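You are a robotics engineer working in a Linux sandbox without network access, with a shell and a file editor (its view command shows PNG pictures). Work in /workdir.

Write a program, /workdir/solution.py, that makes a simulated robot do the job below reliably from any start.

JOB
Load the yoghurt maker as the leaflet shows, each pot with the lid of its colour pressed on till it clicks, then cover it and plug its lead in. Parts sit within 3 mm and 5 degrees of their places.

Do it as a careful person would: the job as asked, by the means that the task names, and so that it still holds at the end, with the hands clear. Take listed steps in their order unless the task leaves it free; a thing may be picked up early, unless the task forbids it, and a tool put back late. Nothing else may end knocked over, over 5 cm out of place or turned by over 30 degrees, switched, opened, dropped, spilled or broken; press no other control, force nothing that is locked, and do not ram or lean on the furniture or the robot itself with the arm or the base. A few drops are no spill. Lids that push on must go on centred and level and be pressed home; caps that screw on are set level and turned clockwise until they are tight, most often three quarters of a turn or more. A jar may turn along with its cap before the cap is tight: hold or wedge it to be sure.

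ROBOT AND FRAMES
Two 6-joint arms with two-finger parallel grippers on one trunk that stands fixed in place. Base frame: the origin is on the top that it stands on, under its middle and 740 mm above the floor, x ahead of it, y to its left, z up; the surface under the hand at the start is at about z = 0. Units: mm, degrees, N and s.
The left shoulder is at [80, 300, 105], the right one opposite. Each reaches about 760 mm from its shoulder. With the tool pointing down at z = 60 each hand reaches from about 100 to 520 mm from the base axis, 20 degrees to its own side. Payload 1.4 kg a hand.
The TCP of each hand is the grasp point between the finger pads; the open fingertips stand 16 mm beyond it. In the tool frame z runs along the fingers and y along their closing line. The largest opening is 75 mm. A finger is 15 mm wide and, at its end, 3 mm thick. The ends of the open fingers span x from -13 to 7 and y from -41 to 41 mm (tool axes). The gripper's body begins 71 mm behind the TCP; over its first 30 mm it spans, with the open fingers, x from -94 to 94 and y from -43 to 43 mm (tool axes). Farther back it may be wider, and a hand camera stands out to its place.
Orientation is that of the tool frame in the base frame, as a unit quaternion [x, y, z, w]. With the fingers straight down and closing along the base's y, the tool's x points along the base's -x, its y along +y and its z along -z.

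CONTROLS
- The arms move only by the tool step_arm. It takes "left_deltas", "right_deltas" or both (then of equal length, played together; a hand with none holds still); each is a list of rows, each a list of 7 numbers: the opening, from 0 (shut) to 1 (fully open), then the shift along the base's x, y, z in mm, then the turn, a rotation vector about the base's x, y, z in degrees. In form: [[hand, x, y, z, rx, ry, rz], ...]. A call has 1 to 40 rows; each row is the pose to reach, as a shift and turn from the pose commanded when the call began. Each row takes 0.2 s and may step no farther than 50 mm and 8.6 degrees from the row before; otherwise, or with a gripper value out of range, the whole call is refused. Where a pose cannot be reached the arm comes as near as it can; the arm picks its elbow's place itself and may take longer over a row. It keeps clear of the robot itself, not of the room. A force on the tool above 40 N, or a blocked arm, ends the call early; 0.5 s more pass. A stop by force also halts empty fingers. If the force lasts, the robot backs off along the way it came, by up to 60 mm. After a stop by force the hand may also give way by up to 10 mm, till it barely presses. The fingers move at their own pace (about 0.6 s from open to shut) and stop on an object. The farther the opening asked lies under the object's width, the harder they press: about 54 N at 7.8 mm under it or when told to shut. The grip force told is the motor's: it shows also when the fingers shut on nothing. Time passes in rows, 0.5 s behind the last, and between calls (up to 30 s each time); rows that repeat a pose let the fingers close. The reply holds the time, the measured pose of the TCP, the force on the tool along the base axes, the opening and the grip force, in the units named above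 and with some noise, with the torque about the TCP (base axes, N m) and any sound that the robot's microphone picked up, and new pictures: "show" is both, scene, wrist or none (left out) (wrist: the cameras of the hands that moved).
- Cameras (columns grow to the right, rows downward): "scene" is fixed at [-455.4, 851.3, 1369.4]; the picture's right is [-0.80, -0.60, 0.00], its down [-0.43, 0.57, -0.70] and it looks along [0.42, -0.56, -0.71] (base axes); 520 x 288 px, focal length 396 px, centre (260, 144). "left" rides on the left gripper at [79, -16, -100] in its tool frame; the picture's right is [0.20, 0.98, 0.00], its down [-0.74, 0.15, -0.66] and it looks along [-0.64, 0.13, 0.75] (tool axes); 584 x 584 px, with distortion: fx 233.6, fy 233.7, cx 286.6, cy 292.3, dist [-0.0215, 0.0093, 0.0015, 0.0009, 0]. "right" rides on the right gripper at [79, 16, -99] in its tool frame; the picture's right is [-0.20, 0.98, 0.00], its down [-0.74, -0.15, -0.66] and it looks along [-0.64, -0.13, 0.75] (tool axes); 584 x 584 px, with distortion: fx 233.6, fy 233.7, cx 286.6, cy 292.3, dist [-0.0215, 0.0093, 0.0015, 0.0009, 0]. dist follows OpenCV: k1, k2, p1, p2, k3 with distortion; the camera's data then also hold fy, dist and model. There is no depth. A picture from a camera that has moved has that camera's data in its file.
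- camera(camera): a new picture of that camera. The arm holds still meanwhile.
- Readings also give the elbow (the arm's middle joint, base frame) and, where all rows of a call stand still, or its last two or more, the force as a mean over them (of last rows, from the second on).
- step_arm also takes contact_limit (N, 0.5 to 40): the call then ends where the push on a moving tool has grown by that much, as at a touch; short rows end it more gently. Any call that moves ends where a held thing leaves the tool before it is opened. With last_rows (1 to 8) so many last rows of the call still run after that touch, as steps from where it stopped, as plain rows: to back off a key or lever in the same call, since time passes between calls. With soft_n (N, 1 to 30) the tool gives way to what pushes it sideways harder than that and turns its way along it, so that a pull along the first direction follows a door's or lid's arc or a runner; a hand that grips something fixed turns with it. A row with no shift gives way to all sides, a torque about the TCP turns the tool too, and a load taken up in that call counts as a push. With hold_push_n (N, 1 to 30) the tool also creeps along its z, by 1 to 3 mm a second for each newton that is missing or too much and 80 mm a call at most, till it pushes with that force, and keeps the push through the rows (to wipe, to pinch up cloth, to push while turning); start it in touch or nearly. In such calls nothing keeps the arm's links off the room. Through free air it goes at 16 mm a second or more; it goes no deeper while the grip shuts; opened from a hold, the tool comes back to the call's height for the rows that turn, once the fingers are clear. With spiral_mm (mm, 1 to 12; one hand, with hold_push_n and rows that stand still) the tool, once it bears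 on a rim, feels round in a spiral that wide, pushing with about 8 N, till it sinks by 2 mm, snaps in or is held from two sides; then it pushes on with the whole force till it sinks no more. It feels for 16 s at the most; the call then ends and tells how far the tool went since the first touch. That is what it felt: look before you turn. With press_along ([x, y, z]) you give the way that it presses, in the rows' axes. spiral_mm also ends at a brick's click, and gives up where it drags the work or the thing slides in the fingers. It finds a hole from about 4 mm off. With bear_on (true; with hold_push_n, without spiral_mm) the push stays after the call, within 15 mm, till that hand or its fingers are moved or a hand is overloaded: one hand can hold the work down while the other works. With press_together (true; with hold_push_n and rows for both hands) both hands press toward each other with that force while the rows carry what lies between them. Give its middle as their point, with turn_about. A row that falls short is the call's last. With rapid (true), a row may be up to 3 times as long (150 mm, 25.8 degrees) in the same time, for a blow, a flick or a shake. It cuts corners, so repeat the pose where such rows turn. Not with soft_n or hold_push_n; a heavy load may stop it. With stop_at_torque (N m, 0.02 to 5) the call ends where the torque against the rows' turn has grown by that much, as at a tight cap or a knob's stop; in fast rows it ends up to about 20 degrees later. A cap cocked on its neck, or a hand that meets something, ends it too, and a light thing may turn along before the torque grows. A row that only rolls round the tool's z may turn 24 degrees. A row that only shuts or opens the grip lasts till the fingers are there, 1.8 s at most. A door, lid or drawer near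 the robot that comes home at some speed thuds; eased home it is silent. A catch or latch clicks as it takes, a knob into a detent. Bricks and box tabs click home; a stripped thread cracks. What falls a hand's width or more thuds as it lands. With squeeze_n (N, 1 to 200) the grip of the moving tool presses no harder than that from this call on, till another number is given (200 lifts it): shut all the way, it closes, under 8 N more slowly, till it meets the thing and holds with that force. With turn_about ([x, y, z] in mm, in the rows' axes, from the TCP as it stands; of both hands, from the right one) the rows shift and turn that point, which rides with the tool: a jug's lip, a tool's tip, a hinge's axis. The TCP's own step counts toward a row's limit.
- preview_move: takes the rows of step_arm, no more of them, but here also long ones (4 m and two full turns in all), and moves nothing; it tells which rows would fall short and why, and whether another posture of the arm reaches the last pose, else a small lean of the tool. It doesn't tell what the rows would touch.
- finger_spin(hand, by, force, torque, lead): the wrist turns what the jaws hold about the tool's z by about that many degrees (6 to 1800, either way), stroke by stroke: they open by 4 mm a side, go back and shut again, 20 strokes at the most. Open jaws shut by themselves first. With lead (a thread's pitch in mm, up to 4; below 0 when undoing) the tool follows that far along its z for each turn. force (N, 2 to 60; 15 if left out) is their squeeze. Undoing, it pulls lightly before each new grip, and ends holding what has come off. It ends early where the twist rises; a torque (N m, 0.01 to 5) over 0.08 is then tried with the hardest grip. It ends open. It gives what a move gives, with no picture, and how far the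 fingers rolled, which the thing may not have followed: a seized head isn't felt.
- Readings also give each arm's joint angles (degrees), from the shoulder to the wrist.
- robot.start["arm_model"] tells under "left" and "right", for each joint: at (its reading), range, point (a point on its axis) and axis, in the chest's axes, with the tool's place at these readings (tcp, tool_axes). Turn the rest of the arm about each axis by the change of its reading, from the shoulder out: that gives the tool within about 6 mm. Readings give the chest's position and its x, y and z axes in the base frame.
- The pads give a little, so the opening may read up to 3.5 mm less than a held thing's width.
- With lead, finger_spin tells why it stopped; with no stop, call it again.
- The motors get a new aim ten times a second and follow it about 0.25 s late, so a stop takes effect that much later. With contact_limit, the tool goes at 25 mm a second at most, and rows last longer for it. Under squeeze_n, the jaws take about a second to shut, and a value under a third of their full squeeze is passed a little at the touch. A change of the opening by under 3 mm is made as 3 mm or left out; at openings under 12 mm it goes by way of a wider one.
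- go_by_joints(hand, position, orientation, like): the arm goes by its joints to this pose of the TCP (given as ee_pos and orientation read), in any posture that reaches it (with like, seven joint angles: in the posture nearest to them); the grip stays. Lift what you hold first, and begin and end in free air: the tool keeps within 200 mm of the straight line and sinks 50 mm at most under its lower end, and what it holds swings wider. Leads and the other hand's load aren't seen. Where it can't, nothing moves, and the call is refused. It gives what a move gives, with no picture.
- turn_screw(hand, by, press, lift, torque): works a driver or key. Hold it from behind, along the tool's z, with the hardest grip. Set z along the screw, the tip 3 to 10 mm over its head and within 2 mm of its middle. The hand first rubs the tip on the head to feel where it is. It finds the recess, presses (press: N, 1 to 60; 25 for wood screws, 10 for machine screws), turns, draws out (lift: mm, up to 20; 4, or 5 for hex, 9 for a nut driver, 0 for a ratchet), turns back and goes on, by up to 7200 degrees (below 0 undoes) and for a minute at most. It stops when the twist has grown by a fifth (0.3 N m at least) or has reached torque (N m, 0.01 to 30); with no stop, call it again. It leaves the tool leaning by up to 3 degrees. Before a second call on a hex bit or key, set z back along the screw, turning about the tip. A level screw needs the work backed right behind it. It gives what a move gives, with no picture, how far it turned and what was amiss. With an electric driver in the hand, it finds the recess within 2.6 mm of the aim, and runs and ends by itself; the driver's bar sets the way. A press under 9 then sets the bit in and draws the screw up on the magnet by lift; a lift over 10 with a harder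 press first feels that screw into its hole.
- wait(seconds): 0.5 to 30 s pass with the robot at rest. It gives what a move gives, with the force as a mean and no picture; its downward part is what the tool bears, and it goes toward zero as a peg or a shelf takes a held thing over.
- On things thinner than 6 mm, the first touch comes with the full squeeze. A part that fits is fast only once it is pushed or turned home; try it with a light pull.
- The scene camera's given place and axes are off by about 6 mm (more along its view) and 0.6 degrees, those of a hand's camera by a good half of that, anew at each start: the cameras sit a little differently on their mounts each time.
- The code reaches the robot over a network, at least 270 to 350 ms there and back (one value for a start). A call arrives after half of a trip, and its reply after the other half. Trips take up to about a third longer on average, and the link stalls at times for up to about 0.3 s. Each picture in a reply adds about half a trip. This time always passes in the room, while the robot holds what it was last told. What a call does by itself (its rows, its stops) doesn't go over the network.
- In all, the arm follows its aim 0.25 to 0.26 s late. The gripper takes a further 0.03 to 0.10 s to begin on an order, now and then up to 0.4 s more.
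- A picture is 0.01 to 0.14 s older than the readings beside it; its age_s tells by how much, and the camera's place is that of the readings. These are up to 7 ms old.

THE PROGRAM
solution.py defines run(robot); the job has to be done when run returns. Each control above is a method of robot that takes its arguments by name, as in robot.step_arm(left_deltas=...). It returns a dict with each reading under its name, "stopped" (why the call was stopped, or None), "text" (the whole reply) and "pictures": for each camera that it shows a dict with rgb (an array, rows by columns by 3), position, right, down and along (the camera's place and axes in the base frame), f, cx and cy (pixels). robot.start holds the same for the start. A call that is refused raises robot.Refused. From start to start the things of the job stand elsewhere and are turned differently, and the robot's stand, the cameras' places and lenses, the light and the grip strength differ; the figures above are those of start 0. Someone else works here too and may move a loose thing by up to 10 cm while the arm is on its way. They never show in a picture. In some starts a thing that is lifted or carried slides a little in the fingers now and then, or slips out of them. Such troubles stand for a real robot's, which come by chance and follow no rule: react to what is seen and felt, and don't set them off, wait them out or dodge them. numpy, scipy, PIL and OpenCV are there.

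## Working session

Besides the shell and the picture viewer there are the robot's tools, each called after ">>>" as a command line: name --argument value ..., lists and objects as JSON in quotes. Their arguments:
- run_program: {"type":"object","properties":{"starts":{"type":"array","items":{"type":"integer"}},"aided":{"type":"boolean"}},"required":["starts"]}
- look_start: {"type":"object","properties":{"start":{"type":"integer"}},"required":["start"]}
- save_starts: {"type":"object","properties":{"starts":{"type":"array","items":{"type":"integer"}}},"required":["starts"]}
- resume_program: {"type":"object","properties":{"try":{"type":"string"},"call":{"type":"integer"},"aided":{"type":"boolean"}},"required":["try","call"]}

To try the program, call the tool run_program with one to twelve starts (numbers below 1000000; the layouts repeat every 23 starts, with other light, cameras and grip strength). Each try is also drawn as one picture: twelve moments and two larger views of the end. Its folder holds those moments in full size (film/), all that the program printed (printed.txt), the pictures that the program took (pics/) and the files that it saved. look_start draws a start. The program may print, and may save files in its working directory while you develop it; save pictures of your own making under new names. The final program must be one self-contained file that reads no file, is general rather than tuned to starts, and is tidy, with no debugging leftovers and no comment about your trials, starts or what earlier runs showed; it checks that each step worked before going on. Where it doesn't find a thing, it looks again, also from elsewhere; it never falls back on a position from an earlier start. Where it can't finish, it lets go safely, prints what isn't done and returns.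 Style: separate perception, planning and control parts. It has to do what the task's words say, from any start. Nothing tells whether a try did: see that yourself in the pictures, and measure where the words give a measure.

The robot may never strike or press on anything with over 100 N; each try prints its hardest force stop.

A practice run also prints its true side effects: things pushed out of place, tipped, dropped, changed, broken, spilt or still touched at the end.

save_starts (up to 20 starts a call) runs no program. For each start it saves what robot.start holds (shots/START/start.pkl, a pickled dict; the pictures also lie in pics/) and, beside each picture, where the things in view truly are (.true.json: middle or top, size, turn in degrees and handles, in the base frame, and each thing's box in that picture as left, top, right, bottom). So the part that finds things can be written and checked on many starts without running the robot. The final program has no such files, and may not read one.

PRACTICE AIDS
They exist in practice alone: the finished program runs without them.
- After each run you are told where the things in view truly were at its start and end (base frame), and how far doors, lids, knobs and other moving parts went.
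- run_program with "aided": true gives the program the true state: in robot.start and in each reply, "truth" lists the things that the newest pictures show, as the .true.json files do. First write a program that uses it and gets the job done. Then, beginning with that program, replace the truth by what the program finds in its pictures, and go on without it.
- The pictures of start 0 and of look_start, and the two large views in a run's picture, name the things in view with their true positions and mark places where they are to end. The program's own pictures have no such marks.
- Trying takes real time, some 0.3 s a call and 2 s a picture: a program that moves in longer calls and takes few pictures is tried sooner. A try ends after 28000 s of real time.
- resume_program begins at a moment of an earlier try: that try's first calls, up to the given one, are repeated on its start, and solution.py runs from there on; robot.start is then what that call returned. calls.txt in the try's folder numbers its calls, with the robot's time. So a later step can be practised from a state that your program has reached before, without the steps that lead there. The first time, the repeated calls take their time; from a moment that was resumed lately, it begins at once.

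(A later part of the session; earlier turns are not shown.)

```bash
cd /workdir; cat src/10* src/20* src/30*
```

```text
"""Load a yoghurt maker with seven pots, lid them, cover it and plug it in.

The file has five parts: geometry, perception, planning, control and the job.
Units are mm, degrees and N. Poses are 4 x 4 matrices in the base frame.
"""
import math
import re
from contextlib import suppress
from dataclasses import dataclass, replace
from functools import cache, partial
from itertools import product

import cv2
import numpy as np
from scipy import ndimage
from scipy.optimize import least_squares
from scipy.spatial.transform import Rotation


class Trouble(Exception):
    """A step did not work out as it should."""


# =============================================================================
# Geometry: poses and the arms' kinematics
# =============================================================================

def turn(axis, angle):
    """Pose that turns about the x (0), y (1) or z (2) axis."""
    c, s = math.cos(math.radians(angle)), math.sin(math.radians(angle))
    i, j = (axis + 1) % 3, (axis + 2) % 3
    pose = np.eye(4)
    pose[i, i], pose[i, j], pose[j, i], pose[j, j] = c, -s, s, c
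    return pose


def shift(x, y, z):
    pose = np.eye(4)
    pose[:3, 3] = x, y, z
    return pose


def twist(vector):
    """Pose from a shift and a rotation vector."""
    pose = shift(*vector[:3])
    pose[:3, :3] = cv2.Rodrigues(np.radians(np.asarray(vector[3:], float)))[0]
    return pose


def untwist(pose):
    return np.r_[pose[:3, 3], Rotation.from_matrix(pose[:3, :3]).as_rotvec(degrees=True)]


def inverse(pose):
    return np.linalg.inv(pose)


def apply(pose, points):
    return np.asarray(points, float) @ pose[:3, :3].T + pose[:3, 3]


def difference(start, end):
    """Shift and rotation vector from one pose to another, in base axes."""
    return np.r_[end[:3, 3] - start[:3, 3], untwist(end @ inverse(start))[3:]]


def moved(pose, change):
    """The inverse of difference."""
    result = twist(np.r_[0, 0, 0, change[3:]]) @ pose
    result[:3, 3] = pose[:3, 3] + change[:3]
    return result


def line(start, end, step=25.0, swing=4.5, least=1):
    """Poses along a straight move, without its start."""
    change = difference(start, end)
    count = math.ceil(max(1, least, length(change[:3]) / step, length(change[3:]) / swing))
    return [moved(start, change * (index + 1) / count) for index in range(count)]


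def sweep(centre, start, end, step=30.0, swing=5.5):
    """Poses along a move that swings round an upright axis, without its start."""
    first, last = bearing(start[:3, 3] - centre), bearing(end[:3, 3] - centre)
    local = inverse(standing(centre, first)) @ start
    change = difference(local, inverse(standing(centre, last)) @ end)
    travel = length(change[:3]) + math.radians(abs(last - first)) * length(local[:2, 3])
    count = max(1, math.ceil(travel / step), math.ceil((length(change[3:]) + abs(last - first)) / swing))
    return [standing(centre, first + (last - first) * part) @ moved(local, change * part)
            for part in np.arange(1, count + 1) / count]


def raised(pose, height):
    return shift(0, 0, height) @ pose


def length(vector):
    return float(np.linalg.norm(vector))


def apart(one, other):
    """Level distance between two places."""
    return math.hypot(one[0] - other[0], one[1] - other[1])


def bearing(vector):
    return math.degrees(math.atan2(vector[1], vector[0]))


def unit(angle):
    """Level unit vector(s) of a bearing."""
    a = np.radians(angle)
    return np.stack([np.cos(a), np.sin(a), np.zeros_like(a)], -1)


def wrap(angle, period=360.0):
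    return (angle + period / 2) % period - period / 2


def lean(pose):
    """Angle between a pose's z axis and the vertical."""
    return math.degrees(math.acos(np.clip(pose[2, 2], -1, 1)))


def standing(place, yaw=0.0):
    return shift(*place) @ turn(2, yaw)


DOWN = np.diag([-1.0, 1.0, -1.0, 1.0])
UP = np.array([0.0, 0.0, 1.0])


def hand_pose(place, heading, tilt, roll=0.0):
    """Fingers down, leant by tilt towards heading; the camera trails behind."""
    return standing(place, heading) @ turn(1, -tilt) @ turn(2, roll) @ DOWN


class Linkage:
    """The six moving joints of one arm."""
    LOW = np.array([-148.0, -88, 12, -88, 2, -118])
    HIGH = np.array([173.0, 118, 175, 88, 178, 118])
    STRETCHED = 29.0    # with a straighter elbow the arm follows poorly
    STIFFNESS = np.array([170, 200, 200, 16, 14, 8.7])      # N m per radian
    SHOULDER, UPPER, FORE, RISE, WRIST = (20, 0, 105), 264.0, 245.0, 60.0, 74.0
    TOOL = np.array([44.0, 0.0, 166.3])

    def __init__(self, name):
        self.side = 1 if name == "right" else -1
        self.base = np.array([60.0, -300.0 * self.side, 0.0])

    def frames(self, q):
        """Poses at the shoulder, elbow, forearm's end, wrist and tool."""
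        s = self.side
        shoulder = standing(self.base, s * q[0]) @ shift(*self.SHOULDER) @ turn(1, q[1])
        elbow = shoulder @ shift(0, 0, self.UPPER) @ turn(1, q[2] - 90)
        fore = elbow @ shift(self.FORE, 0, self.RISE) @ turn(1, q[3] - 90)
        wrist = fore @ shift(0, 0, -self.WRIST) @ turn(0, s * (90 - q[4])) @ turn(2, -s * q[5]) @ DOWN
        return shoulder, elbow, fore, wrist, wrist @ shift(*self.TOOL)

    def forward(self, q):
        return self.frames(q)[-1]

    def joints(self, pose):
        """Joint angles for a tool pose, whatever their limits; with a straight elbow if it is too far."""
        wrist = pose[:3, 3] - pose[:3, :3] @ self.TOOL - self.base
        swing = bearing(wrist)
        m = turn(2, -swing) @ pose @ DOWN
        pitch = math.atan2(m[0, 2], m[2, 2])
        x = math.hypot(wrist[0], wrist[1]) - self.SHOULDER[0] + self.WRIST * math.sin(pitch)
        z = wrist[2] - self.SHOULDER[2] + self.WRIST * math.cos(pitch)
        fore = math.hypot(self.FORE, self.RISE)
        cosine = np.clip((x * x + z * z - self.UPPER ** 2 - fore ** 2) / (2 * self.UPPER * fore), -1, 1)
        bend = math.acos(cosine)
        q2 = math.atan2(x, z) - math.atan2(fore * math.sin(bend), self.UPPER + fore * cosine)
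        q3 = bend + math.atan2(self.RISE, self.FORE)
        q5 = math.pi / 2 + self.side * math.asin(np.clip(m[1, 2], -1, 1))
        q6 = -self.side * math.atan2(m[1, 0], m[1, 1])
        return np.degrees([self.side * math.radians(swing), q2, q3, pitch - q2 - q3 + math.pi, q5, q6])

    def room(self, q):
        """How far the joints are from their nearest limit."""
        return min((q - self.LOW).min(), (self.HIGH - q).min())

    def give(self, q, force):
        """How far the motors have to lead the soft joints for the tool to exert a force."""
        tool = self.forward(q)[:3, 3]
        levers = np.array([self.forward(q + step)[:3, 3] - tool for step in np.degrees(np.eye(6) / 1000)])
        return np.degrees(levers @ force / self.STIFFNESS)



# =============================================================================
# Perception: pictures and edge fitting
# =============================================================================

# An edge's tone is the mix of R, G and B that drops from its inside to its outside.
ANY, LIGHT, DARK = (0, 0, 0), (0.33, 0.33, 0.33), (-0.33, -0.33, -0.33)
TONES = {"yellow": (0.7, 0.1, -0.8), "purple": (0.6, -1.0, 0.4), "white": (0.8, 0, 0), "green": (-0.3, 0.9, -1.0)}

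# One finger, from its gripping face, and the hand's body, in the tool frame.
FINGER = np.array([[6.5, 0, 16], [-6.5, 0, 16], [6.5, 2.5, 16], [-6.5, 2.5, 16], [11, 0, -71],
                   [11, 21.5, -57], [11, 21.5, -71], [-62, 0, -66], [-62, 21.5, -66]])
FULL_OPENING = 75.0
PLAY = 0.7      # how far a true edge may lie from that of its shape


def finger_corners(opening):
    return [(FINGER + [0, opening / 2, 0]) * [1, side, 1] for side in (1, -1)]


class View:
    """A hand camera's picture, white-balanced on the grey of the gripper."""
    GREY_PATCH = np.s_[480:580, 262:332]
    BODY = np.s_[392:, 80:505]

    def __init__(self, picture, mount, tool, opening):
        self.picture, self.tool, self.opening = picture, tool, opening
        self.focal = np.array([picture["f"], picture.get("fy", picture["f"])])
        self.centre = np.array([picture["cx"], picture["cy"]])
        self.distortion = picture.get("dist", [0.0] * 5)
        rgb = cv2.GaussianBlur(np.asarray(picture["rgb"], np.float32), (0, 0), 0.7)
        grey = rgb[self.GREY_PATCH].mean((0, 1))
        gain = grey.mean() / grey
        self.image = np.minimum(rgb * gain, 255 * gain.min()).astype(np.float32)
        self.classes, self.level = self._classify(grey.mean())
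        self.remount(mount)
        self.blockers = []

    def _classify(self, grey):
        """Colour class masks, and the table's brightness."""
        red, green, blue = cv2.split(self.image + 12)
        a, b = np.log(red / green), np.log(blue / green)
        table = (a < -0.2) & (np.abs(b) < 0.12)
        level = float(np.median(green[table])) if table.sum() > 3000 else 2.3 * grey + 12
        neutral = (np.abs(a) < 0.17) & (np.abs(b) < 0.2)
        masks = {"table": table,
                 "yellow": (b < -0.33) & (a > -0.2) & (a < 0.33) & (red > 0.55 * level),
                 "purple": (b > 0.2) & (a > 0.08),
                 "green": (a < -0.25) & (b < -0.14),
                 "pale": neutral & (red > 0.7 * level),
                 "white": neutral & (red > min(1.05 * level, 215)),
                 "dark": neutral & (green < 0.62 * level)}
        return masks, level

    def remount(self, mount):
        """Set the camera's place on the hand, and with it the part of the picture that the hand leaves clear."""
        self.mount = mount
        hand = np.zeros(self.image.shape[:2], np.uint8)
        for corners in finger_corners(self.opening):
            pixels = self.project(apply(self.tool, corners))
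            cv2.fillConvexPoly(hand, cv2.convexHull(np.round(pixels).astype(np.int32)), 1)
        hand[self.BODY] = 1
        hand[[0, -1]] = hand[:, [0, -1]] = 1
        self.clear = cv2.dilate(hand, np.ones((7, 7), np.uint8)) == 0

    @property
    def camera(self):
        return self.tool @ self.mount

    @property
    def eye(self):
        return self.camera[:3, 3]

    def project(self, points):
        camera = self.camera
        local = (np.asarray(points, float) - camera[:3, 3]) @ camera[:3, :3]
        depth = np.maximum(local[..., 2], 1e-3)
        x, y = np.clip(local[..., 0] / depth, -2, 2), np.clip(local[..., 1] / depth, -2, 2)
        k1, k2, p1, p2, k3 = self.distortion
        r = x * x + y * y
        lens = np.stack([x * k + 2 * p1 * x * y + p2 * (r + 2 * x * x),
                         y * k + p1 * (r + 2 * y * y) + 2 * p2 * x * y], -1)
        return lens * self.focal + self.centre

    @staticmethod
    def sample(layer, pixels, how=cv2.INTER_LINEAR):
        if layer.dtype == bool:
            return View.sample(layer.view(np.uint8) * 255, pixels) / np.float32(255)
        grid = np.asarray(pixels, np.float32)
        flat = grid.reshape(-1, grid.shape[-2], 2)
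        return cv2.remap(layer, flat, None, how).reshape(grid.shape[:-1] + layer.shape[2:])

    def sees(self, points):
        """Which points are in the picture and hidden by neither hand nor blockers."""
        seen = self.sample(self.clear, self.project(points)) > 0.99
        for pose, radius, height in self.blockers:
            local = inverse(pose)
            seen &= ~crosses_cylinder(apply(local, self.eye), apply(local, points), radius, height)
        return seen

    def share(self, name, points):
        """Share of the visible points that are of a colour class; nan if most are hidden."""
        seen = self.sees(points)
        if seen.mean() < 0.35:
            return math.nan
        return float(self.sample(self.classes[name], self.project(points))[seen].mean())

    def find_edges(self, pixels, normals, tones, reach):
        """Offsets along the normals to the best edge within reach, and its contrast."""
        steps = np.arange(-reach - 1.25, reach + 1.3, 0.25)
        profile = self.sample(self.image, pixels[:, None] + normals[:, None] * steps[:, None], cv2.INTER_CUBIC)
        drop = profile[:, :-8] - profile[:, 8:]
        toned = np.einsum("nsc,nc->ns", drop, tones)
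        strength = np.where(tones.any(1)[:, None], toned, np.linalg.norm(drop, axis=2) / 1.7) / self.level
        before, at, after = strength[:, :-2], strength[:, 1:-1], strength[:, 2:]
        steps = steps[5:-5]
        peaks = np.where((at >= before) & (at > after), at, 0)
        best = np.arange(len(at)), np.argmax(peaks * np.exp(-0.6 * (steps / reach) ** 2), 1)
        bend = np.minimum(before[best] - 2 * at[best] + after[best], -1e-9)
        return steps[best[1]] + np.clip((before[best] - after[best]) / bend, -1, 1) / 8, peaks[best]


def crosses_cylinder(eye, points, radius, height):
    """Which sight lines from the eye to the points pass through an upright cylinder."""
    ray = points - eye
    a = np.maximum(ray[..., 0] ** 2 + ray[..., 1] ** 2, 1e-9)
    b = ray[..., :2] @ eye[:2] / a
    root = np.sqrt(np.maximum(b * b - (eye[:2] @ eye[:2] - radius ** 2) / a, 0))
    rise = np.where(np.abs(ray[..., 2]) < 1e-9, 1e-9, ray[..., 2])
    foot, top = -eye[2] / rise, (height - eye[2]) / rise
    enter = np.maximum(np.maximum(-b - root, np.minimum(foot, top)), 0)
    leave = np.minimum(np.minimum(-b + root, np.maximum(foot, top)), 1)
    return leave > enter


def edge(start, end, tone, count=8):
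    """Samples of a straight edge that has its inside on the left, as rows (point, tangent, tone)."""
    start, end = np.asarray(start, float), np.asarray(end, float)
    points = start + np.outer((np.arange(count) + 1) / (count + 1), end - start)
    return np.c_[points, np.tile(np.r_[(end - start) / length(end - start), tone], (count, 1))]


def arc(radius, z, tone, eye=None, side=0, centre=(0, 0, 0), count=48):
    """Samples of a level circle: all of it, or its side that faces (1) or shuns (-1) the eye."""
    angles = np.arange(count) * 360 / count
    points = np.add(centre, radius * unit(angles)) + z * UP
    rows = np.c_[points, unit(angles + 90), np.tile(tone, (count, 1))]
    if side:
        sight = (eye - points) / np.linalg.norm(eye - points, axis=1)[:, None]
        rows = rows[side * (sight * unit(angles)).sum(1) > 0.03]
    return rows


@dataclass
class Fit:
    pose: np.ndarray
    share: float        # of the visible edge samples that the picture confirms
    count: int          # of confirmed samples

    @property
    def score(self):
        return self.share * self.count


def best_fit(fits):
    return max(fits, key=lambda fit: fit.score)


def fit_edges(view, shape, start, freedom, reaches=(8, 5, 3, 2), faint=0.03, masked=True):
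    """Move a shape from its start pose till its edges lie on those of the picture.

    shape(eye) gives the edge samples seen from an eye in its own frame; freedom holds
    the expected errors of the start pose, as a shift and a turn in that frame.
    """
    freedom = np.maximum(np.asarray(freedom, float), 1e-3)
    x, nudges = np.zeros(6), np.eye(6) * 0.01
    for reach in reaches:
        pose = start @ twist(x)
        rows = shape(apply(inverse(pose), view.eye))
        if masked and len(rows):
            rows = rows[view.sees(apply(pose, rows[:, :3]))]
        if len(rows) < 6:
            return Fit(start, 0.0, 0)
        points = rows[:, :3]
        pixels = view.project(apply(pose, points))
        along = view.project(apply(pose, points + 0.1 * rows[:, 3:6])) - pixels
        normals = along[:, ::-1] * [-1, 1] / np.maximum(np.linalg.norm(along, axis=1), 1e-9)[:, None]
        offsets, contrast = view.find_edges(pixels, normals, rows[:, 6:], reach)
        slopes = np.stack([((view.project(apply(start @ twist(x + nudge), points)) - pixels) * normals).sum(1)
                           for nudge in nudges], 1) / 0.01
        step, scale = np.zeros(6), max(0.5, reach / 4)
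        for width in (4, 2, 1, 1):
            misses = offsets - slopes @ step
            weights = (contrast > faint) / (1 + (misses / (scale * width)) ** 2) / (2 * scale) ** 2
            information = slopes.T @ (slopes * weights[:, None]) + np.diag(freedom ** -2)
            step = np.linalg.solve(information, slopes.T @ (weights * offsets) - x / freedom ** 2)
        x = x + step
    tolerance = np.clip(PLAY * view.focal[0] / np.linalg.norm(apply(pose, points) - view.eye, axis=1), 0.8, 1.6)
    good = (contrast > faint) & (np.abs(offsets - slopes @ step) < tolerance)
    return Fit(start @ twist(x), float(good.mean()), int(good.sum()))


def finger_edges(_eye):
    """The outline of the fully open fingers."""
    near, far, outer = [6.55, 37.5, 15.9], [-6.5, 37.5, 15.9], [6.55, 40, 15.9]
    bend, root, knee, hip = [-16.6, 37.5, 1.6], [-41.2, 37.5, -35.2], [9, 43.4, -14.2], [10.4, 52.7, -40]
    rows = np.vstack([edge(near, far, DARK, 3), edge(far, bend, DARK, 5), edge(bend, root, DARK, 9),
                      edge(knee, outer, DARK, 8), edge(hip, knee, DARK, 10), edge(outer, near, DARK, 1)])
    return np.vstack([rows, rows * [1, -1, 1, -1, 1, -1, 1, 1, 1]])


def measure_mount(views):
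    """The camera's true place on the hand, from where the open fingers show in the pictures."""
    errors = []
    for view in views:
        fit = fit_edges(view, finger_edges, view.tool, [3.3, 3.3, 3.5, 0.35, 0.35, 0.35],
                        (16, 12, 8, 5, 3, 2), masked=False)
        if fit.share > 0.6:
            errors.append(untwist(inverse(fit.pose) @ view.camera @ inverse(views[0].mount)))
    if not errors:
        raise Trouble("the fingers are not to be seen in the hand camera")
    return twist(np.median(errors, 0)) @ views[0].mount
```

```bash
cd /workdir; cat src/40* src/45*
```

```text
# =============================================================================
# Perception: the shapes of the things
# =============================================================================

# A thing's frame lies in the middle of its foot. The maker's x points to its socket, the plug's to its nose.
RADIUS = {"pot": 27.3, "lid": 28.0, "maker": 115.0, "cover": 107.0, "plug": 24.0}
HEIGHT = {"pot": 64.0, "lid": 16.0, "maker": 52.0, "cover": 84.0, "plug": 16.0}
MIDDLE = {"pot": 58.0, "lid": 8.0, "maker": 44.0, "cover": 75.0, "plug": 8.0}
WELLS = np.vstack([np.zeros(3), 72 * unit(np.arange(6) * 60.0)])
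WELL_FLOOR, DECK, FILL_LEVEL, LID_SEAT, COVER_TOP = 24.0, 44.0, 58.0, 76.5, 60.0
PLUG_SEAT = standing((149.0, 0.0, 16.0), 180)
PLUG_NOSE = 11.0
PLUG_BOXES = [((-15.6, -9.4, 0.5), (15.6, 9.4, 15.6)), ((15, -6.8, 4.5), (26.8, 6.8, 11.5)),
              ((-27, -3.5, 5), (-15, 3.5, 11))]


@dataclass(eq=False)
class Thing:
    kind: str
    colour: str
    pose: np.ndarray
    error: float = 10.0     # how far its place may be off
    support: float = 0.0    # how much the pictures vouch for it

    @property
    def place(self):
        return self.pose[:3, 3]

    @property
    def name(self):
        return f"{self.colour} {self.kind}" if self.kind in ("pot", "lid") else self.kind

    @property
    def blocker(self):
        """The cylinder that it hides things behind."""
        if self.kind == "cover":
            return raised(self.pose, COVER_TOP), 16.0, 24.0
        return self.pose, RADIUS[self.kind], HEIGHT[self.kind]

    @property
    def solids(self):
        """Upright cylinders (x, y, radius, top) that fill it out."""
        parts = {"maker": [(0, 0, 115, 48), (117, 0, 20, 36), (0, 85, 45, 42)],
                 "cover": [(0, 0, 107, 52), (0, 0, 85, 61), (0, 0, 16, 84)], "plug": [(0, 0, 14, 16)]}
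        return [(*apply(self.pose, (x, y, 0))[:2], radius, self.place[2] + top)
                for x, y, radius, top in parts.get(self.kind, [(0, 0, RADIUS[self.kind], HEIGHT[self.kind])])]

    def edges(self, eye):
        """Samples of its edges that show from an eye in its own frame."""
        if self.kind in ("pot", "lid"):
            return (pot_edges if self.kind == "pot" else lid_edges)(eye, self.colour)
        return {"maker": maker_edges, "cover": cover_edges, "plug": plug_edges}[self.kind](eye)


def flanks(radius, foot, top, tone, eye, count=4):
    """The two upright outlines of a cylinder."""
    half = math.degrees(math.acos(min(1.0, radius / length(eye[:2]))))
    left, right = radius * unit(bearing(eye) - half), radius * unit(bearing(eye) + half)
    return np.vstack([edge(left + top * UP, left + foot * UP, tone, count),
                      edge(right + foot * UP, right + top * UP, tone, count)])


def lid_edges(eye, colour):
    tone = TONES[colour]
    return np.vstack([arc(27.6, 14.7, tone, eye, -1), arc(27.6, 0.5, tone, eye, 1)])


def pot_edges(eye, colour):
    """The yoghurt's surface and the label. A white label is faint, so the yoghurt's foot stands in for it."""
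    tone = np.array(TONES[colour])
    rows = [arc(21.5, FILL_LEVEL, TONES["white"], eye, -1), flanks(27.3, 23.8, 44.1, tone, eye)]
    if colour != "white":
        return np.vstack(rows + [arc(27.3, 44.1, -tone, eye, 1), arc(27.3, 23.8, tone, eye, 1)])
    rows.append(arc(21.5, FILL_LEVEL, LIGHT, eye, 1, count=24))
    if eye[2] > 1.8 * length(eye[:2]):
        return np.vstack(rows + [arc(27.3, 23.8, tone, eye, 1)])
    return np.vstack(rows + [arc(23.1, 2.5, tone, eye, 1), flanks(25.1, 7, 21, tone, eye, 3)])


def held_edges(thing, eye):
    """In the hand's shadow what is white may be darker than what lies behind it, but any label shows well."""
    if thing.kind == "pot":
        tone = np.array(TONES[thing.colour])
        return np.vstack([arc(21.5, FILL_LEVEL, ANY, eye, -1, count=32), arc(27.3, 44.1, -tone, eye, 1),
                          arc(27.3, 23.8, tone, eye, 1), arc(23.1, 2.5, ANY, eye, 1, count=16)])
    rows = thing.edges(eye)
    if thing.colour == "white":
        rows[:, 6:] = ANY
    return rows


def maker_edges(eye):
    rows = [arc(114.7, 51.3, ANY, eye, -1, count=90)]
    for well in WELLS:
        rows += [arc(29.7, DECK, ANY, eye, 1, well, 30), arc(28.2, 41.2, ANY, eye, -1, well, 30)]
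    return np.vstack(rows)


def knob_edges(eye):
    return np.vstack([arc(14.0, 83.8, ANY, eye, -1, count=32), flanks(15.7, 69.5, 82.5, ANY, eye, 6),
                      arc(11.7, 60.3, (-0.6, 0, -0.6), eye, 1, count=32)])


def cover_edges(eye):
    return np.vstack([knob_edges(eye), arc(107.0, 0.5, (0, -0.5, -0.5), eye, 1, count=40)])


def crosses_box(eye, points, low, high):
    """Which sight lines through the points meet a box, before or behind them."""
    ray = points - eye
    ray = np.where(np.abs(ray) < 1e-9, 1e-9, ray)
    one, other = (low - eye) / ray, (high - eye) / ray
    return np.minimum(one, other).max(1) < np.maximum(one, other).min(1)


def box_outline(boxes, tone, eye, spacing):
    """The outline of a group of boxes, each given by two opposite corners."""
    rows = [np.zeros((0, 9))]
    for (low, high), axis, out_i, out_j in product(boxes, range(3), (-1, 1), (-1, 1)):
        i, j = (axis + 1) % 3, (axis + 2) % 3
        start = np.array(low, float)
        start[i], start[j] = (high if out_i > 0 else low)[i], (high if out_j > 0 else low)[j]
        end = start.copy()
        end[axis] = high[axis]
        faces_i, faces_j = (eye - start)[i] * out_i > 0, (eye - start)[j] * out_j > 0
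        if faces_i == faces_j:
            continue
        if (out_i * out_j > 0) != faces_i:
            start, end = end, start
        part = edge(start, end, tone, max(1, int(length(end - start) / spacing) - 1))
        for other in boxes:
            if other != (low, high):
                part = part[~crosses_box(eye, part[:, :3], np.subtract(other[0], 0.7), np.add(other[1], 0.7))]
        rows.append(part)
    return np.vstack(rows)


def plug_edges(eye):
    return box_outline(PLUG_BOXES, (0, -0.5, -0.5), eye, 2.5)


def boss_edges(eye):
    """The outline of the socket's boss where it stands out against the table."""
    rows = box_outline([((105, -16.7, 8.7), (132.4, 16.7, 35.3))], TONES["white"], eye, 1.5)
    return rows[~crosses_cylinder(eye, eye + 2 * (rows[:, :3] - eye), RADIUS["maker"] + 1.5, HEIGHT["maker"] + 1)]


def stack_edges(parts, eye):
    """The edges of things that stand together in the maker's frame and hide each other."""
    every = []
    for part in parts:
        rows = part.edges(apply(inverse(part.pose), eye))
        rows[:, :3], rows[:, 3:6] = apply(part.pose, rows[:, :3]), rows[:, 3:6] @ part.pose[:3, :3].T
        for other in parts:
            if other is not part and other.kind in ("pot", "lid"):
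                rows = rows[~crosses_cylinder(eye - other.place, rows[:, :3] - other.place,
                                              RADIUS[other.kind], HEIGHT[other.kind])]
        every.append(rows)
    return np.vstack(every)


def rings(radii, z, count=16):
    return np.vstack([radius * unit(np.arange(count) * 360 / count) + z * UP for radius in radii])


def front(radius, levels, eye):
    """Points on the side of a cylinder that faces the eye."""
    return np.vstack([radius * unit(bearing(eye) + np.linspace(-50, 50, 9)) + z * UP for z in levels])


def looks_right(view, thing):
    """Whether the picture has the thing's colours where they belong."""
    eye = apply(inverse(thing.pose), view.eye)
    colour = "pale" if thing.colour == "white" else thing.colour

    def share(name, points):
        return view.share(name, apply(thing.pose, points))

    if thing.colour == "white" and eye[2] - MIDDLE[thing.kind] > 3.5 * length(eye[:2]):
        return False    # from straight above, any pot looks like a white lid
    on_table = not share("table", front(39, (0,), eye)) < 0.35
    if thing.kind == "pot":
        label = front(27, (28, 34, 40), eye)
        if thing.colour == "white":
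            labelled = on_table and share("table", label) < 0.3 and share("yellow", label) + share("purple", label) < 0.1
        else:
            labelled = share(colour, label) > 0.5
        return labelled and share("pale", rings((6, 12, 17), FILL_LEVEL)) > 0.85
    if thing.kind == "lid":
        return on_table and share(colour, rings((6, 13, 19, 24), 15)) > 0.85
    if thing.kind == "cover":
        return (share("green", front(14, (71, 75, 79), eye)) > 0.6 and share("green", rings((45, 70, 95), 55)) < 0.15
                and not share("table", front(107, (8, 20, 32), eye)) < 0.5)
    beside = [(x, y, 0) for x in (-12, 0, 12, 24) for y in (-30, 30)]
    return share("dark", rings((3, 6), 16, 8)) > 0.8 and share("table", beside) > 0.45



# =============================================================================
# Perception: finding things in pictures
# =============================================================================

CELL, SIGHT = 5.0, 880.0
GRID = np.stack(np.meshgrid(np.arange(-120, 950, CELL), np.arange(-900, 901, CELL), [0.0], indexing="ij"), -1)[:, :, 0]


def overhead(view, name, z):
    """A colour class as seen from above on a level plane, and where that plane is seen."""
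    pixels = view.project(GRID + z * UP)
    seen = view.sample(view.clear, pixels) * (np.linalg.norm(GRID - view.eye, axis=2) < SIGHT)
    return view.sample(view.classes[name], pixels) * seen, seen


def overhead_of_all(views, name, z):
    parts = [overhead(view, name, z) for view in views]
    seen = sum(part[1] for part in parts)
    return sum(part[0] for part in parts) / np.maximum(seen, 1), np.minimum(seen, 1)


def ring_share(layer, inner, outer, least=0.5):
    """For each cell, the class's share in a ring round it; nan where too little is seen."""
    steps = np.arange(-(outer // CELL), outer // CELL + 1) * CELL
    distance = np.hypot(*np.meshgrid(steps, steps))
    kernel = ((distance >= inner) & (distance <= outer)).astype(np.float32)
    hits, seen = (cv2.filter2D(part, -1, kernel / kernel.sum(), borderType=cv2.BORDER_CONSTANT) for part in layer)
    return np.where(seen > least, hits / np.maximum(seen, 1e-6), np.nan)


def peaks(score, least, apart, most):
    """Places of the best local maxima of a score over the grid."""
    score = cv2.GaussianBlur(np.nan_to_num(score, nan=0.0), (0, 0), 1)
    cells = np.argwhere((score == ndimage.maximum_filter(score, int(apart / CELL))) & (score > least))
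    places = []
    for cell in sorted(map(tuple, cells), key=lambda cell: -score[cell]):
        if all(length(GRID[cell] - other) > apart / 2 for other in places):
            places.append(GRID[cell])
    return places[:most]


def round_spots(view, name, z, radius, most, margin=8):
    """Places where a colour class fills a disc and little of the ring round it, the nearest first."""
    layer = overhead(view, name, z)
    inside, around = ring_share(layer, 0, radius), ring_share(layer, radius + margin, radius + margin + 8, 0.3)
    return sorted(peaks(np.where(inside > 0.6, inside - around, 0), 0.3, 45, most),
                  key=lambda place: length(place - view.eye))


def pot_spots(view):
    """Places with a white disc over them, or with a pale top over something that stands out on the table."""
    table = overhead(view, "table", 6)
    upright = (ring_share(table, 0, 18) < 0.3) & (ring_share(overhead(view, "pale", FILL_LEVEL), 0, 17) > 0.8)
    feet = peaks(np.where(upright, ring_share(table, 31, 39), 0), 0.3, 45, 12)
    return round_spots(view, "white", FILL_LEVEL, 19, 14) + feet


@dataclass(eq=False)
class Sighting:
    """One thing in one picture."""
    view: View
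    kind: str
    colour: str
    local: np.ndarray   # its middle in the camera's frame
    yaw: float
    share: float

    @property
    def place(self):
        """Where its sight line puts its foot on the table."""
        ray = self.view.camera[:3, :3] @ self.local
        return (self.view.eye + ray * (MIDDLE[self.kind] - self.view.eye[2]) / ray[2]) * [1, 1, 0]

    @property
    def error(self):
        """How far that place may be off, by the camera's tilt and, if it is low, by its height."""
        distance, height = length(self.local), max(self.view.eye[2] - MIDDLE[self.kind], 1)
        return 1 + (0.008 * distance + 10 * max(0.0, 1 - height / 100)) * distance / height


def sighting(view, thing, share):
    local = apply(inverse(view.camera) @ thing.pose, MIDDLE[thing.kind] * UP)
    return Sighting(view, thing.kind, thing.colour, local, bearing(thing.pose[:, 0]), share)


def reaches_for(view, place, doubt):
    """Search widths in pixels that narrow down from a doubt in mm."""
    widest = 2 + 1.2 * doubt * view.focal[0] / length(view.eye - place)
    return [reach for reach in (24, 16, 10, 6, 4) if reach < widest + 2] + [3, 2, 2]


def fit_standing(view, thing, doubt, rise, enough=2.0):
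    """A thing on the table as this picture has it, with the share of its edges found; None if it is not there.

    Its colours have to be right too, unless enough of its edges are found.
    """
    freedom = [doubt, doubt, rise, 0, 0, 12 if thing.kind == "plug" else 0]
    fit = fit_edges(view, thing.edges, thing.pose, freedom, reaches_for(view, thing.place, doubt))
    found = replace(thing, pose=fit.pose)
    stands = fit.share > 0.63 and fit.count >= 14 and abs(found.place[2]) < 4 + 3 * rise
    return (found, fit.share) if stands and (fit.share > enough or looks_right(view, found)) else None


def plug_ways(view, place):
    """The likeliest turns of a plug lying here: its lead leaves at the tail."""
    def evidence(yaw):
        pose = standing(place, yaw)
        body = [(x, y, 10) for x in (-12, 0, 12) for y in (-6, 0, 6)] + [(22, 0, 8), (-22, 0, 8), (-30, 0, 5)]
        around = [(x, y, 4) for x in (-10, 0, 10) for y in (-19, 19)] + [(40, y, 4) for y in (-8, 0, 8)]
        return np.nan_to_num(view.share("dark", apply(pose, body)) - view.share("dark", apply(pose, around)))

    best = max(range(0, 360, 15), key=evidence)
    return best, best + 180


def has_lead(view, plug):
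    """Whether a dark line runs off behind the plug."""
    rows = apply(plug.pose, [[(-behind, y, 4) for y in range(-14, 15, 2)] for behind in (36, 42, 48, 54)])
    green = np.maximum(view.sample(view.image, view.project(rows))[..., 1], 1)
    return np.mean(view.sees(rows).all(1) * (1 - green.min(1) / green.mean(1))) > 0.15


def candidates(view):
    """Guesses at things in a picture, as lists of alternatives."""
    for place in pot_spots(view):
        label = place + front(27, (28, 34, 40), view.eye - place)
        colours = [colour for colour in ("yellow", "purple") if view.share(colour, label) > 0.15] or ["white"]
        yield [Thing("pot", colour, standing(place)) for colour in colours]
    for colour in ("yellow", "purple", "white"):
        for place in round_spots(view, colour, 10, 26, 8):
            yield [Thing("lid", colour, standing(place))]
    for place in round_spots(view, "green", MIDDLE["cover"], 13, 4, 20):
        yield [Thing("cover", "green", standing(place))]
    for place in round_spots(view, "dark", 10, 9, 4, 22):
        yield [Thing("plug", "dark", standing(place, yaw)) for yaw in plug_ways(view, place)]


def find_things(view, slack):
    """Sightings of loose things; slack is the doubt in the camera's tilt, in degrees."""
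    found, blockers = [], list(view.blockers)
    for guesses in candidates(view):
        rise = 1.5 + math.radians(slack) * length(guesses[0].place - view.eye)
        fits = [fit for fit in (fit_standing(view, guess, rise + 8, rise) for guess in guesses)
                if fit and (fit[0].kind != "plug" or has_lead(view, fit[0]))]
        if fits:
            thing, share = max(fits, key=lambda fit: fit[1])
            found.append(sighting(view, thing, share))
            view.blockers.append(thing.blocker)
    view.blockers = blockers
    return found


def group(sightings, gate):
    """Sort sightings into groups that show the same thing."""
    groups = []
    for one in sorted(sightings, key=lambda one: one.error):
        near = [(length(one.place - members[0].place), index) for index, members in enumerate(groups)
                if (members[0].kind, members[0].colour) == (one.kind, one.colour)
                and all(other.view is not one.view for other in members)]
        if near and min(near)[0] < gate(one):
            groups[min(near)[1]].append(one)
        else:
            groups.append([one])
    return groups


def fit_maker(view, pose, doubt, shape=maker_edges):
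    """The maker's pose in this view, starting from one that may be off by doubt."""
    return fit_edges(view, shape, pose, [doubt, doubt, 2.5, 0.6, 0.6, doubt * 0.7], reaches_for(view, pose[:3, 3], doubt))


def socket_evidence(views, pose):
    """How well a boss and, a quarter turn on, a panel stand out from the maker in this pose."""
    boss = [[x, y, 28.0] for x in (120, 124, 128) for y in (-9, 0, 9)]
    panel = [[x, 119.0, z] for x in (-30, -20, -10, 0, 10, 20, 30) for z in (14, 22, 30)]
    beside = [[x, y, 28.0] for x in (124, 128) for y in (-32, -28, 28, 32)]
    score = 0.0
    for view in views:
        kept, view.blockers = view.blockers, [(pose, RADIUS["maker"], HEIGHT["maker"])]
        score += np.nan_to_num(view.share("table", apply(pose, beside)) - 2 * view.share("table", apply(pose, boss)))
        score += np.nan_to_num(2 * view.share("green", apply(pose, panel)))
        view.blockers = kept
    return score


def find_maker(views):
    """The empty maker's pose, or None."""
    inside = ring_share(overhead_of_all(views, "pale", DECK), 0, 100)
    around = ring_share(overhead_of_all(views, "table", DECK), 125, 150, 0.3)
    for place in peaks(np.where(inside > 0.6, inside + around, 0), 0.9, 150, 3):
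        whole = apply(standing(place), rings((50, 100), DECK))
        best = max(views, key=lambda view: view.sees(whole).mean() / length(view.eye - place))
        fit = max((fit_maker(best, standing(place, yaw), 12) for yaw in range(0, 60, 10)), key=lambda fit: fit.count)
        if fit.share > 0.55 and fit.count > 60:
            pose = standing(fit.pose[:3, 3] * [1, 1, 0], bearing(fit.pose[:, 0]))
            return max((pose @ turn(2, 60 * k) for k in range(6)), key=lambda pose: socket_evidence(views, pose))
    return None


def maker_sightings(views, pose):
    """For every other outer well, its sightings in the views that show the maker well."""
    fits = [(view, fit_maker(view, pose, 6)) for view in views]
    return [[sighting(view, Thing("maker", "white", fit.pose @ shift(*well)), fit.share)
             for view, fit in fits if fit.share > 0.55 and fit.count > 70] for well in WELLS[1::2]]
```

```bash
cd /workdir; cat src/50* src/55*
```

```text
# =============================================================================
# Perception: where the arms truly are
# =============================================================================

class Calibration:
    """An arm's camera mount, the offsets of its six joints and the shift and tilt of its foot."""
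    EXPECTED = np.array([0.7, 0.8, 0.8, 2.5, 2.0, 2.5, 7.0, 4.0, 3.0, 0.4, 0.8])

    def __init__(self, linkage):
        self.linkage, self.mount = linkage, None
        self.adopt(np.zeros(len(self.EXPECTED)))

    def adopt(self, offsets):
        self.offsets = offsets.copy()
        base = shift(*self.linkage.base)
        self.foot = base @ twist(np.r_[offsets[6:], 0]) @ inverse(base)
        self.unfoot = inverse(self.foot)

    def tool(self, joints):
        """The true tool pose at these joint readings."""
        return self.foot @ self.linkage.forward(joints + self.offsets[:6])

    def joints(self, tool):
        """The joint readings at which the tool truly has this pose."""
        return self.linkage.joints(self.unfoot @ tool) - self.offsets[:6]

    def room(self, tool):
        """How far the joints stay from their limits in this pose; below zero if it is out of reach."""
        joints = self.joints(tool)
        return min(self.linkage.room(joints), joints[2] + self.offsets[2] - self.linkage.LOW[2] - 2)

    def strain(self, tool):
        """By how much the elbow is straighter than it should be in this pose."""
        return max(0.0, self.linkage.STRETCHED - self.joints(tool)[2])


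def calibrate(shots, groups):
    """Set the joint offsets so that all sightings of each thing agree.

    shots maps each view to its arm's calibration and the joints as they were read.
    """
    arms = list(dict.fromkeys(arm for arm, _ in shots.values()))
    views = list(shots)
    every = [(index, one) for index, members in enumerate(groups) for one in members]
    if not every:
        return
    thing = np.array([index for index, _ in every])
    shot = np.array([views.index(one.view) for _, one in every])
    local = np.array([one.local for _, one in every])
    height = np.array([MIDDLE[one.kind] for _, one in every])
    distance = np.linalg.norm(local, axis=1)[:, None]
    doubt = np.array([[{"maker": 0.01, "lid": 0.02}.get(one.kind, 0.05)] for _, one in every])
    across, along = 1 + 0.006 * distance, 1 + doubt * distance * (1 + distance / 400)
    split = len(Calibration.EXPECTED) * len(arms)

    def set_offsets(x):
        for arm, offsets in zip(arms, x[:split].reshape(len(arms), -1)):
            arm.adopt(offsets)
        for view, (arm, joints) in shots.items():
            view.tool = arm.tool(joints)

    def misses(x):
        set_offsets(x)
        cameras = np.array([view.camera for view in views])[shot]
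        ray = np.einsum("nij,nj->ni", cameras[:, :3, :3], local / distance)
        miss = cameras[:, :3, 3] + ray * distance - np.c_[x[split:].reshape(-1, 2)[thing], height]
        deep = ray * (miss * ray).sum(1)[:, None]
        scaled = (miss - deep) / across + deep / along
        softened = scaled / (1 + (scaled ** 2).sum(1)[:, None] / 9) ** 0.35
        return np.r_[softened.ravel(), x[:split] / np.tile(Calibration.EXPECTED, len(arms))]

    start = np.concatenate([arm.offsets for arm in arms] + [members[0].place[:2] for members in groups])
    set_offsets(least_squares(misses, start, max_nfev=25, x_scale="jac").x)


def calibrate_by_survey(shots):
    """Calibrate the arms on the things that a round of pictures shows. Returns the maker's pose, or None."""
    views = list(shots)

    def repeated(sightings, gate):
        return [members for members in group(sightings, gate) if len(members) > 1]

    coloured = [one for view in views for one in find_things(view, 3) if one.colour in ("yellow", "purple")]
    calibrate(shots, repeated(coloured, lambda one: 20 + 6 * one.error))
    calibrate(shots, repeated(coloured, lambda one: 20 + 3 * one.error))
    maker = find_maker(views)
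    if maker is None:
        return None
    wells = [members for members in maker_sightings(views, maker) if members]
    for view in views:
        view.blockers = [(maker, RADIUS["maker"], HEIGHT["maker"])]
    sightings = [one for view in views for one in find_things(view, 1)]
    for view in views:
        view.blockers = []
    calibrate(shots, wells + repeated(sightings, lambda one: 15 + 2 * one.error))
    return find_maker(views)


# =============================================================================
# Perception: the map of the table
# =============================================================================

def pose_in_hand(tool, thing):
    """How a standing thing sits between the fingers that have just shut on it, in the tool frame."""
    heading = bearing(np.cross(tool[:3, 1], UP))
    yaw = heading + 180 if thing.kind == "plug" else heading
    pose = inverse(tool) @ standing(thing.place, yaw)
    up = pose[:3, 2] * [1, 0, 1] / math.hypot(pose[0, 2], pose[2, 2])
    across = np.array([0.0, math.copysign(1, pose[1, 1]), 0.0])
    pose[:3, :3], pose[1, 3] = np.transpose([np.cross(across, up), across, up]), 0.0
    return pose


def measure_load(view, load):
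    """Update a held thing's pose in the tool frame: it can slide along the fingers and pivot between them."""
    pivot = shift(*apply(inverse(load.pose), (0, 0, 11)))
    last = view.tool @ load.pose @ pivot
    if load.kind == "cover" and apply(inverse(view.tool @ load.pose), view.eye)[2] < COVER_TOP + 15:
        return      # from so low down its knob cannot be made out
    loose, sure = (0.25, 0.7) if load.kind == "plug" else (1.0, 0.9)    # a plug's outline hardly tells its pitch

    def shape(eye):
        return held_edges(load, apply(pivot, eye)) - np.r_[pivot[:3, 3], np.zeros(6)]

    def fit_from(x, z, pitch, doubt, reaches):
        freedom = [doubt, 0.3, doubt, 0, loose * doubt, 0]
        return fit_edges(view, shape, last @ shift(x, 0, z) @ turn(1, pitch), freedom, reaches)

    def merit(fit):
        change = difference(last, fit.pose)
        return fit.score * (1 - 0.02 * length(change[:3]) - 0.003 * length(change[3:]))

    fit = fit_from(0, 0, 0, 1.5, (4, 3, 2, 2))
    if fit.share < sure:
        starts = product((-8, -4, 0, 4, 8), (-12, -8, -4, 0, 4), (-14, -7, 0, 7, 14))
        slid = max((fit_from(*start, 2.5, (7, 4, 3, 2, 2)) for start in starts), key=merit)
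        fit = slid if merit(slid) > 1.05 * merit(fit) + 2 else fit
    if fit.share > 0.55:
        load.pose = inverse(view.tool) @ fit.pose @ inverse(pivot)


class Scene:
    """What the pictures so far tell: the maker, what is in it, the loose things and the bare table."""

    def __init__(self):
        self.maker = None
        self.fitted = []    # things in or on the maker, posed in its frame
        self.loose = []
        self.hints = []     # places where something went missing
        self.bare = np.zeros(GRID.shape[:2], bool)

    def on_maker(self, part):
        return replace(part, pose=self.maker.pose @ part.pose)

    def things(self):
        """Everything known, posed in the base frame."""
        return self.loose + [self.maker] + [self.on_maker(part) for part in self.fitted] if self.maker else self.loose

    def solids(self, without=()):
        return [solid for thing in self.things() if thing not in without for solid in thing.solids]

    def of_kind(self, kind, colour):
        """The loose things of this sort that are worth going to."""
        things = [thing for thing in self.loose if (thing.kind, thing.colour) == (kind, colour)]
        most = max((thing.support for thing in things), default=0)
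        return [thing for thing in things if thing.support > min(0.5 * most, 0.7)]

    def take_in(self, view, held=None):
        """Bring the map up to date with a picture."""
        view.blockers = [thing.blocker for thing in self.things() + [held] if thing and thing not in self.loose]
        self.loose = [thing for thing in self.loose if not self._is_gone(view, thing)]
        for one in find_things(view, 0.7):
            self._add(one)
        view.blockers = []
        table, seen = overhead(view, "table", 0)
        near = np.linalg.norm(GRID - view.eye, axis=2) < 2.3 * view.eye[2]
        self.bare |= ndimage.binary_erosion((table > 0.7) & (seen > 0.9) & near, iterations=2)

    @staticmethod
    def _is_gone(view, thing):
        size = 6 if thing.kind in ("cover", "plug") else 16
        if length(view.eye - thing.place) > 25 * size or thing.error > size:
            return False
        return view.share("table", apply(thing.pose, rings((size, 1.5 * size), MIDDLE[thing.kind]))) > 0.9

    def _add(self, one):
        if apart(one.place, self.maker.place) < RADIUS["maker"] + 15:
            return
        pose, support = standing(one.place, one.yaw), one.share / one.error ** 0.5
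        for thing in sorted(self.loose, key=lambda thing: length(thing.place - one.place)):
            gate = min(70, 15 + 2 * (thing.error + one.error))
            if (thing.kind, thing.colour) == (one.kind, one.colour) and apart(thing.place, one.place) < gate:
                thing.support += support
                if one.error < max(thing.error, 3.5):
                    thing.pose, thing.error = pose, one.error
                return
        self.loose.append(Thing(one.kind, one.colour, pose, one.error, support))
        if one.error < 5:
            self._oust_others(self.loose[-1])

    def _oust_others(self, sure):
        """Strike out whatever was thought to stand where this thing surely does."""
        self.loose = [thing for thing in self.loose if thing is sure or "plug" in (thing.kind, sure.kind)
                      or apart(thing.place, sure.place) > RADIUS[thing.kind] + RADIUS[sure.kind] - 20]

    def confirm(self, view, thing, doubt):
        """Measure a loose thing in a close picture. False if it is not where it was."""
        view.blockers = [other.blocker for other in self.things() if other is not thing and other.error < 8]
        fit = fit_standing(view, thing, doubt, 5.0, 0.8) or fit_standing(view, thing, doubt + 9, 10.0, 0.8)
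        view.blockers = []
        if not fit or not -10 < fit[0].pose[2, 3] < 17:
            return False
        thing.pose, thing.error, thing.support = fit[0].pose, 1.5, thing.support + 1
        self._oust_others(thing)
        return True

    def review(self, view, place):
        """Measure what is thought to stand at a place. What does not show there loses support, and at last its entry."""
        for thing in sorted(self.loose, key=lambda thing: -thing.support):
            if thing in self.loose and apart(thing.place, place) < 40 and not self.confirm(view, thing, 12):
                thing.support -= 0.5
        self.loose = [thing for thing in self.loose if thing.support > 0]

    def forget(self, thing):
        self.loose = [other for other in self.loose if other is not thing]
        self.hints.append(thing.place)

    def lifted(self, thing):
        self.loose.remove(thing)
        self.bare |= np.linalg.norm(GRID - thing.place, axis=2) < RADIUS[thing.kind] + 15

    def track_maker(self, view, held=None, doubt=5.0):
        """Measure the maker, with what stands in it, in a close picture. False if it does not show."""
        parts, sure = [Thing("maker", "white", np.eye(4))] + self.fitted, 0.52
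        if held and held.kind == "cover":       # only the lids show well through it
            parts, sure = [part for part in self.fitted if part.kind == "lid"], 0.35

        def fit_from(x, y, doubt):
            return fit_maker(view, shift(x, y, 0) @ self.maker.pose, doubt, partial(stack_edges, parts))

        view.blockers = [held.blocker] if held else []
        fit = best_fit([fit_from(0, 0, doubt / 2), fit_from(0, 0, doubt)])
        if fit.share < sure:    # it may have been moved
            steps = range(-105, 106, 15)
            far = best_fit(fit_from(x, y, 10) for x, y in product(steps, steps) if math.hypot(x, y) < 112)
            fit = far if far.score > 1.1 * fit.score and far.share > 0.8 * sure else fit
        view.blockers = []
        if fit.share < 0.6 * sure or fit.count < 35:
            return False
        self.maker.pose = standing(apply(fit.pose, DECK * UP) - DECK * UP, bearing(fit.pose[:, 0]))
        return True

    def track_socket(self, view, held):
        """Measure the socket's boss from above."""
        view.blockers = [(held.pose, 18.0, HEIGHT["plug"])]
        fits = [fit_edges(view, boss_edges, self.maker.pose, [doubt, doubt, 0.3, 0, 0, 0.3], reaches)
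                for doubt, reaches in ((2, (5, 3, 2, 2)), (6, (20, 14, 10, 6, 4, 3, 2)))]
        view.blockers = []
        fit = max(fits, key=lambda fit: fit.count)
        if fit.share > 0.55 and fit.count > 15:
            self.maker.pose = fit.pose
        return fit.share > 0.55 and fit.count > 15

    def admit(self, view, part):
        """Count a part, posed in the maker's frame, as fitted if the picture shows it there."""
        thing = self.on_maker(part)
        fit = fit_edges(view, thing.edges, thing.pose, [3, 3, 2, 0, 0, 0], (8, 5, 3, 2))
        if fit.share > 0.3:
            self.fitted.append(part)
        return fit.share > 0.3

    def is_charted(self, place, radius=120.0):
        """Whether the table round a place has been seen to bear nothing but known things."""
        known = self.bare.copy()
        for x, y, size, _ in self.solids():
            known |= np.hypot(GRID[..., 0] - x, GRID[..., 1] - y) < size + 30
        return known[np.linalg.norm(GRID - place * [1, 1, 0], axis=2) < radius].mean() > 0.88

    def has_room(self, thing, place, margin=8.0):
        return all(apart(solid, place) > solid[2] + RADIUS[thing.kind] + margin for solid in self.solids([thing]))

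    def free_spots(self, thing):
        """Places on the bare table with room for the thing and for fingers round it."""
        bare = self.bare if thing.kind != "cover" else ndimage.binary_closing(self.bare, iterations=5)
        room = ndimage.distance_transform_edt(bare, CELL)
        for x, y, radius, _ in self.solids([thing]):
            room = np.minimum(room, np.hypot(GRID[..., 0] - x, GRID[..., 1] - y) - radius - 25)
        return GRID[::3, ::3][room[::3, ::3] > RADIUS[thing.kind] - 4]
```

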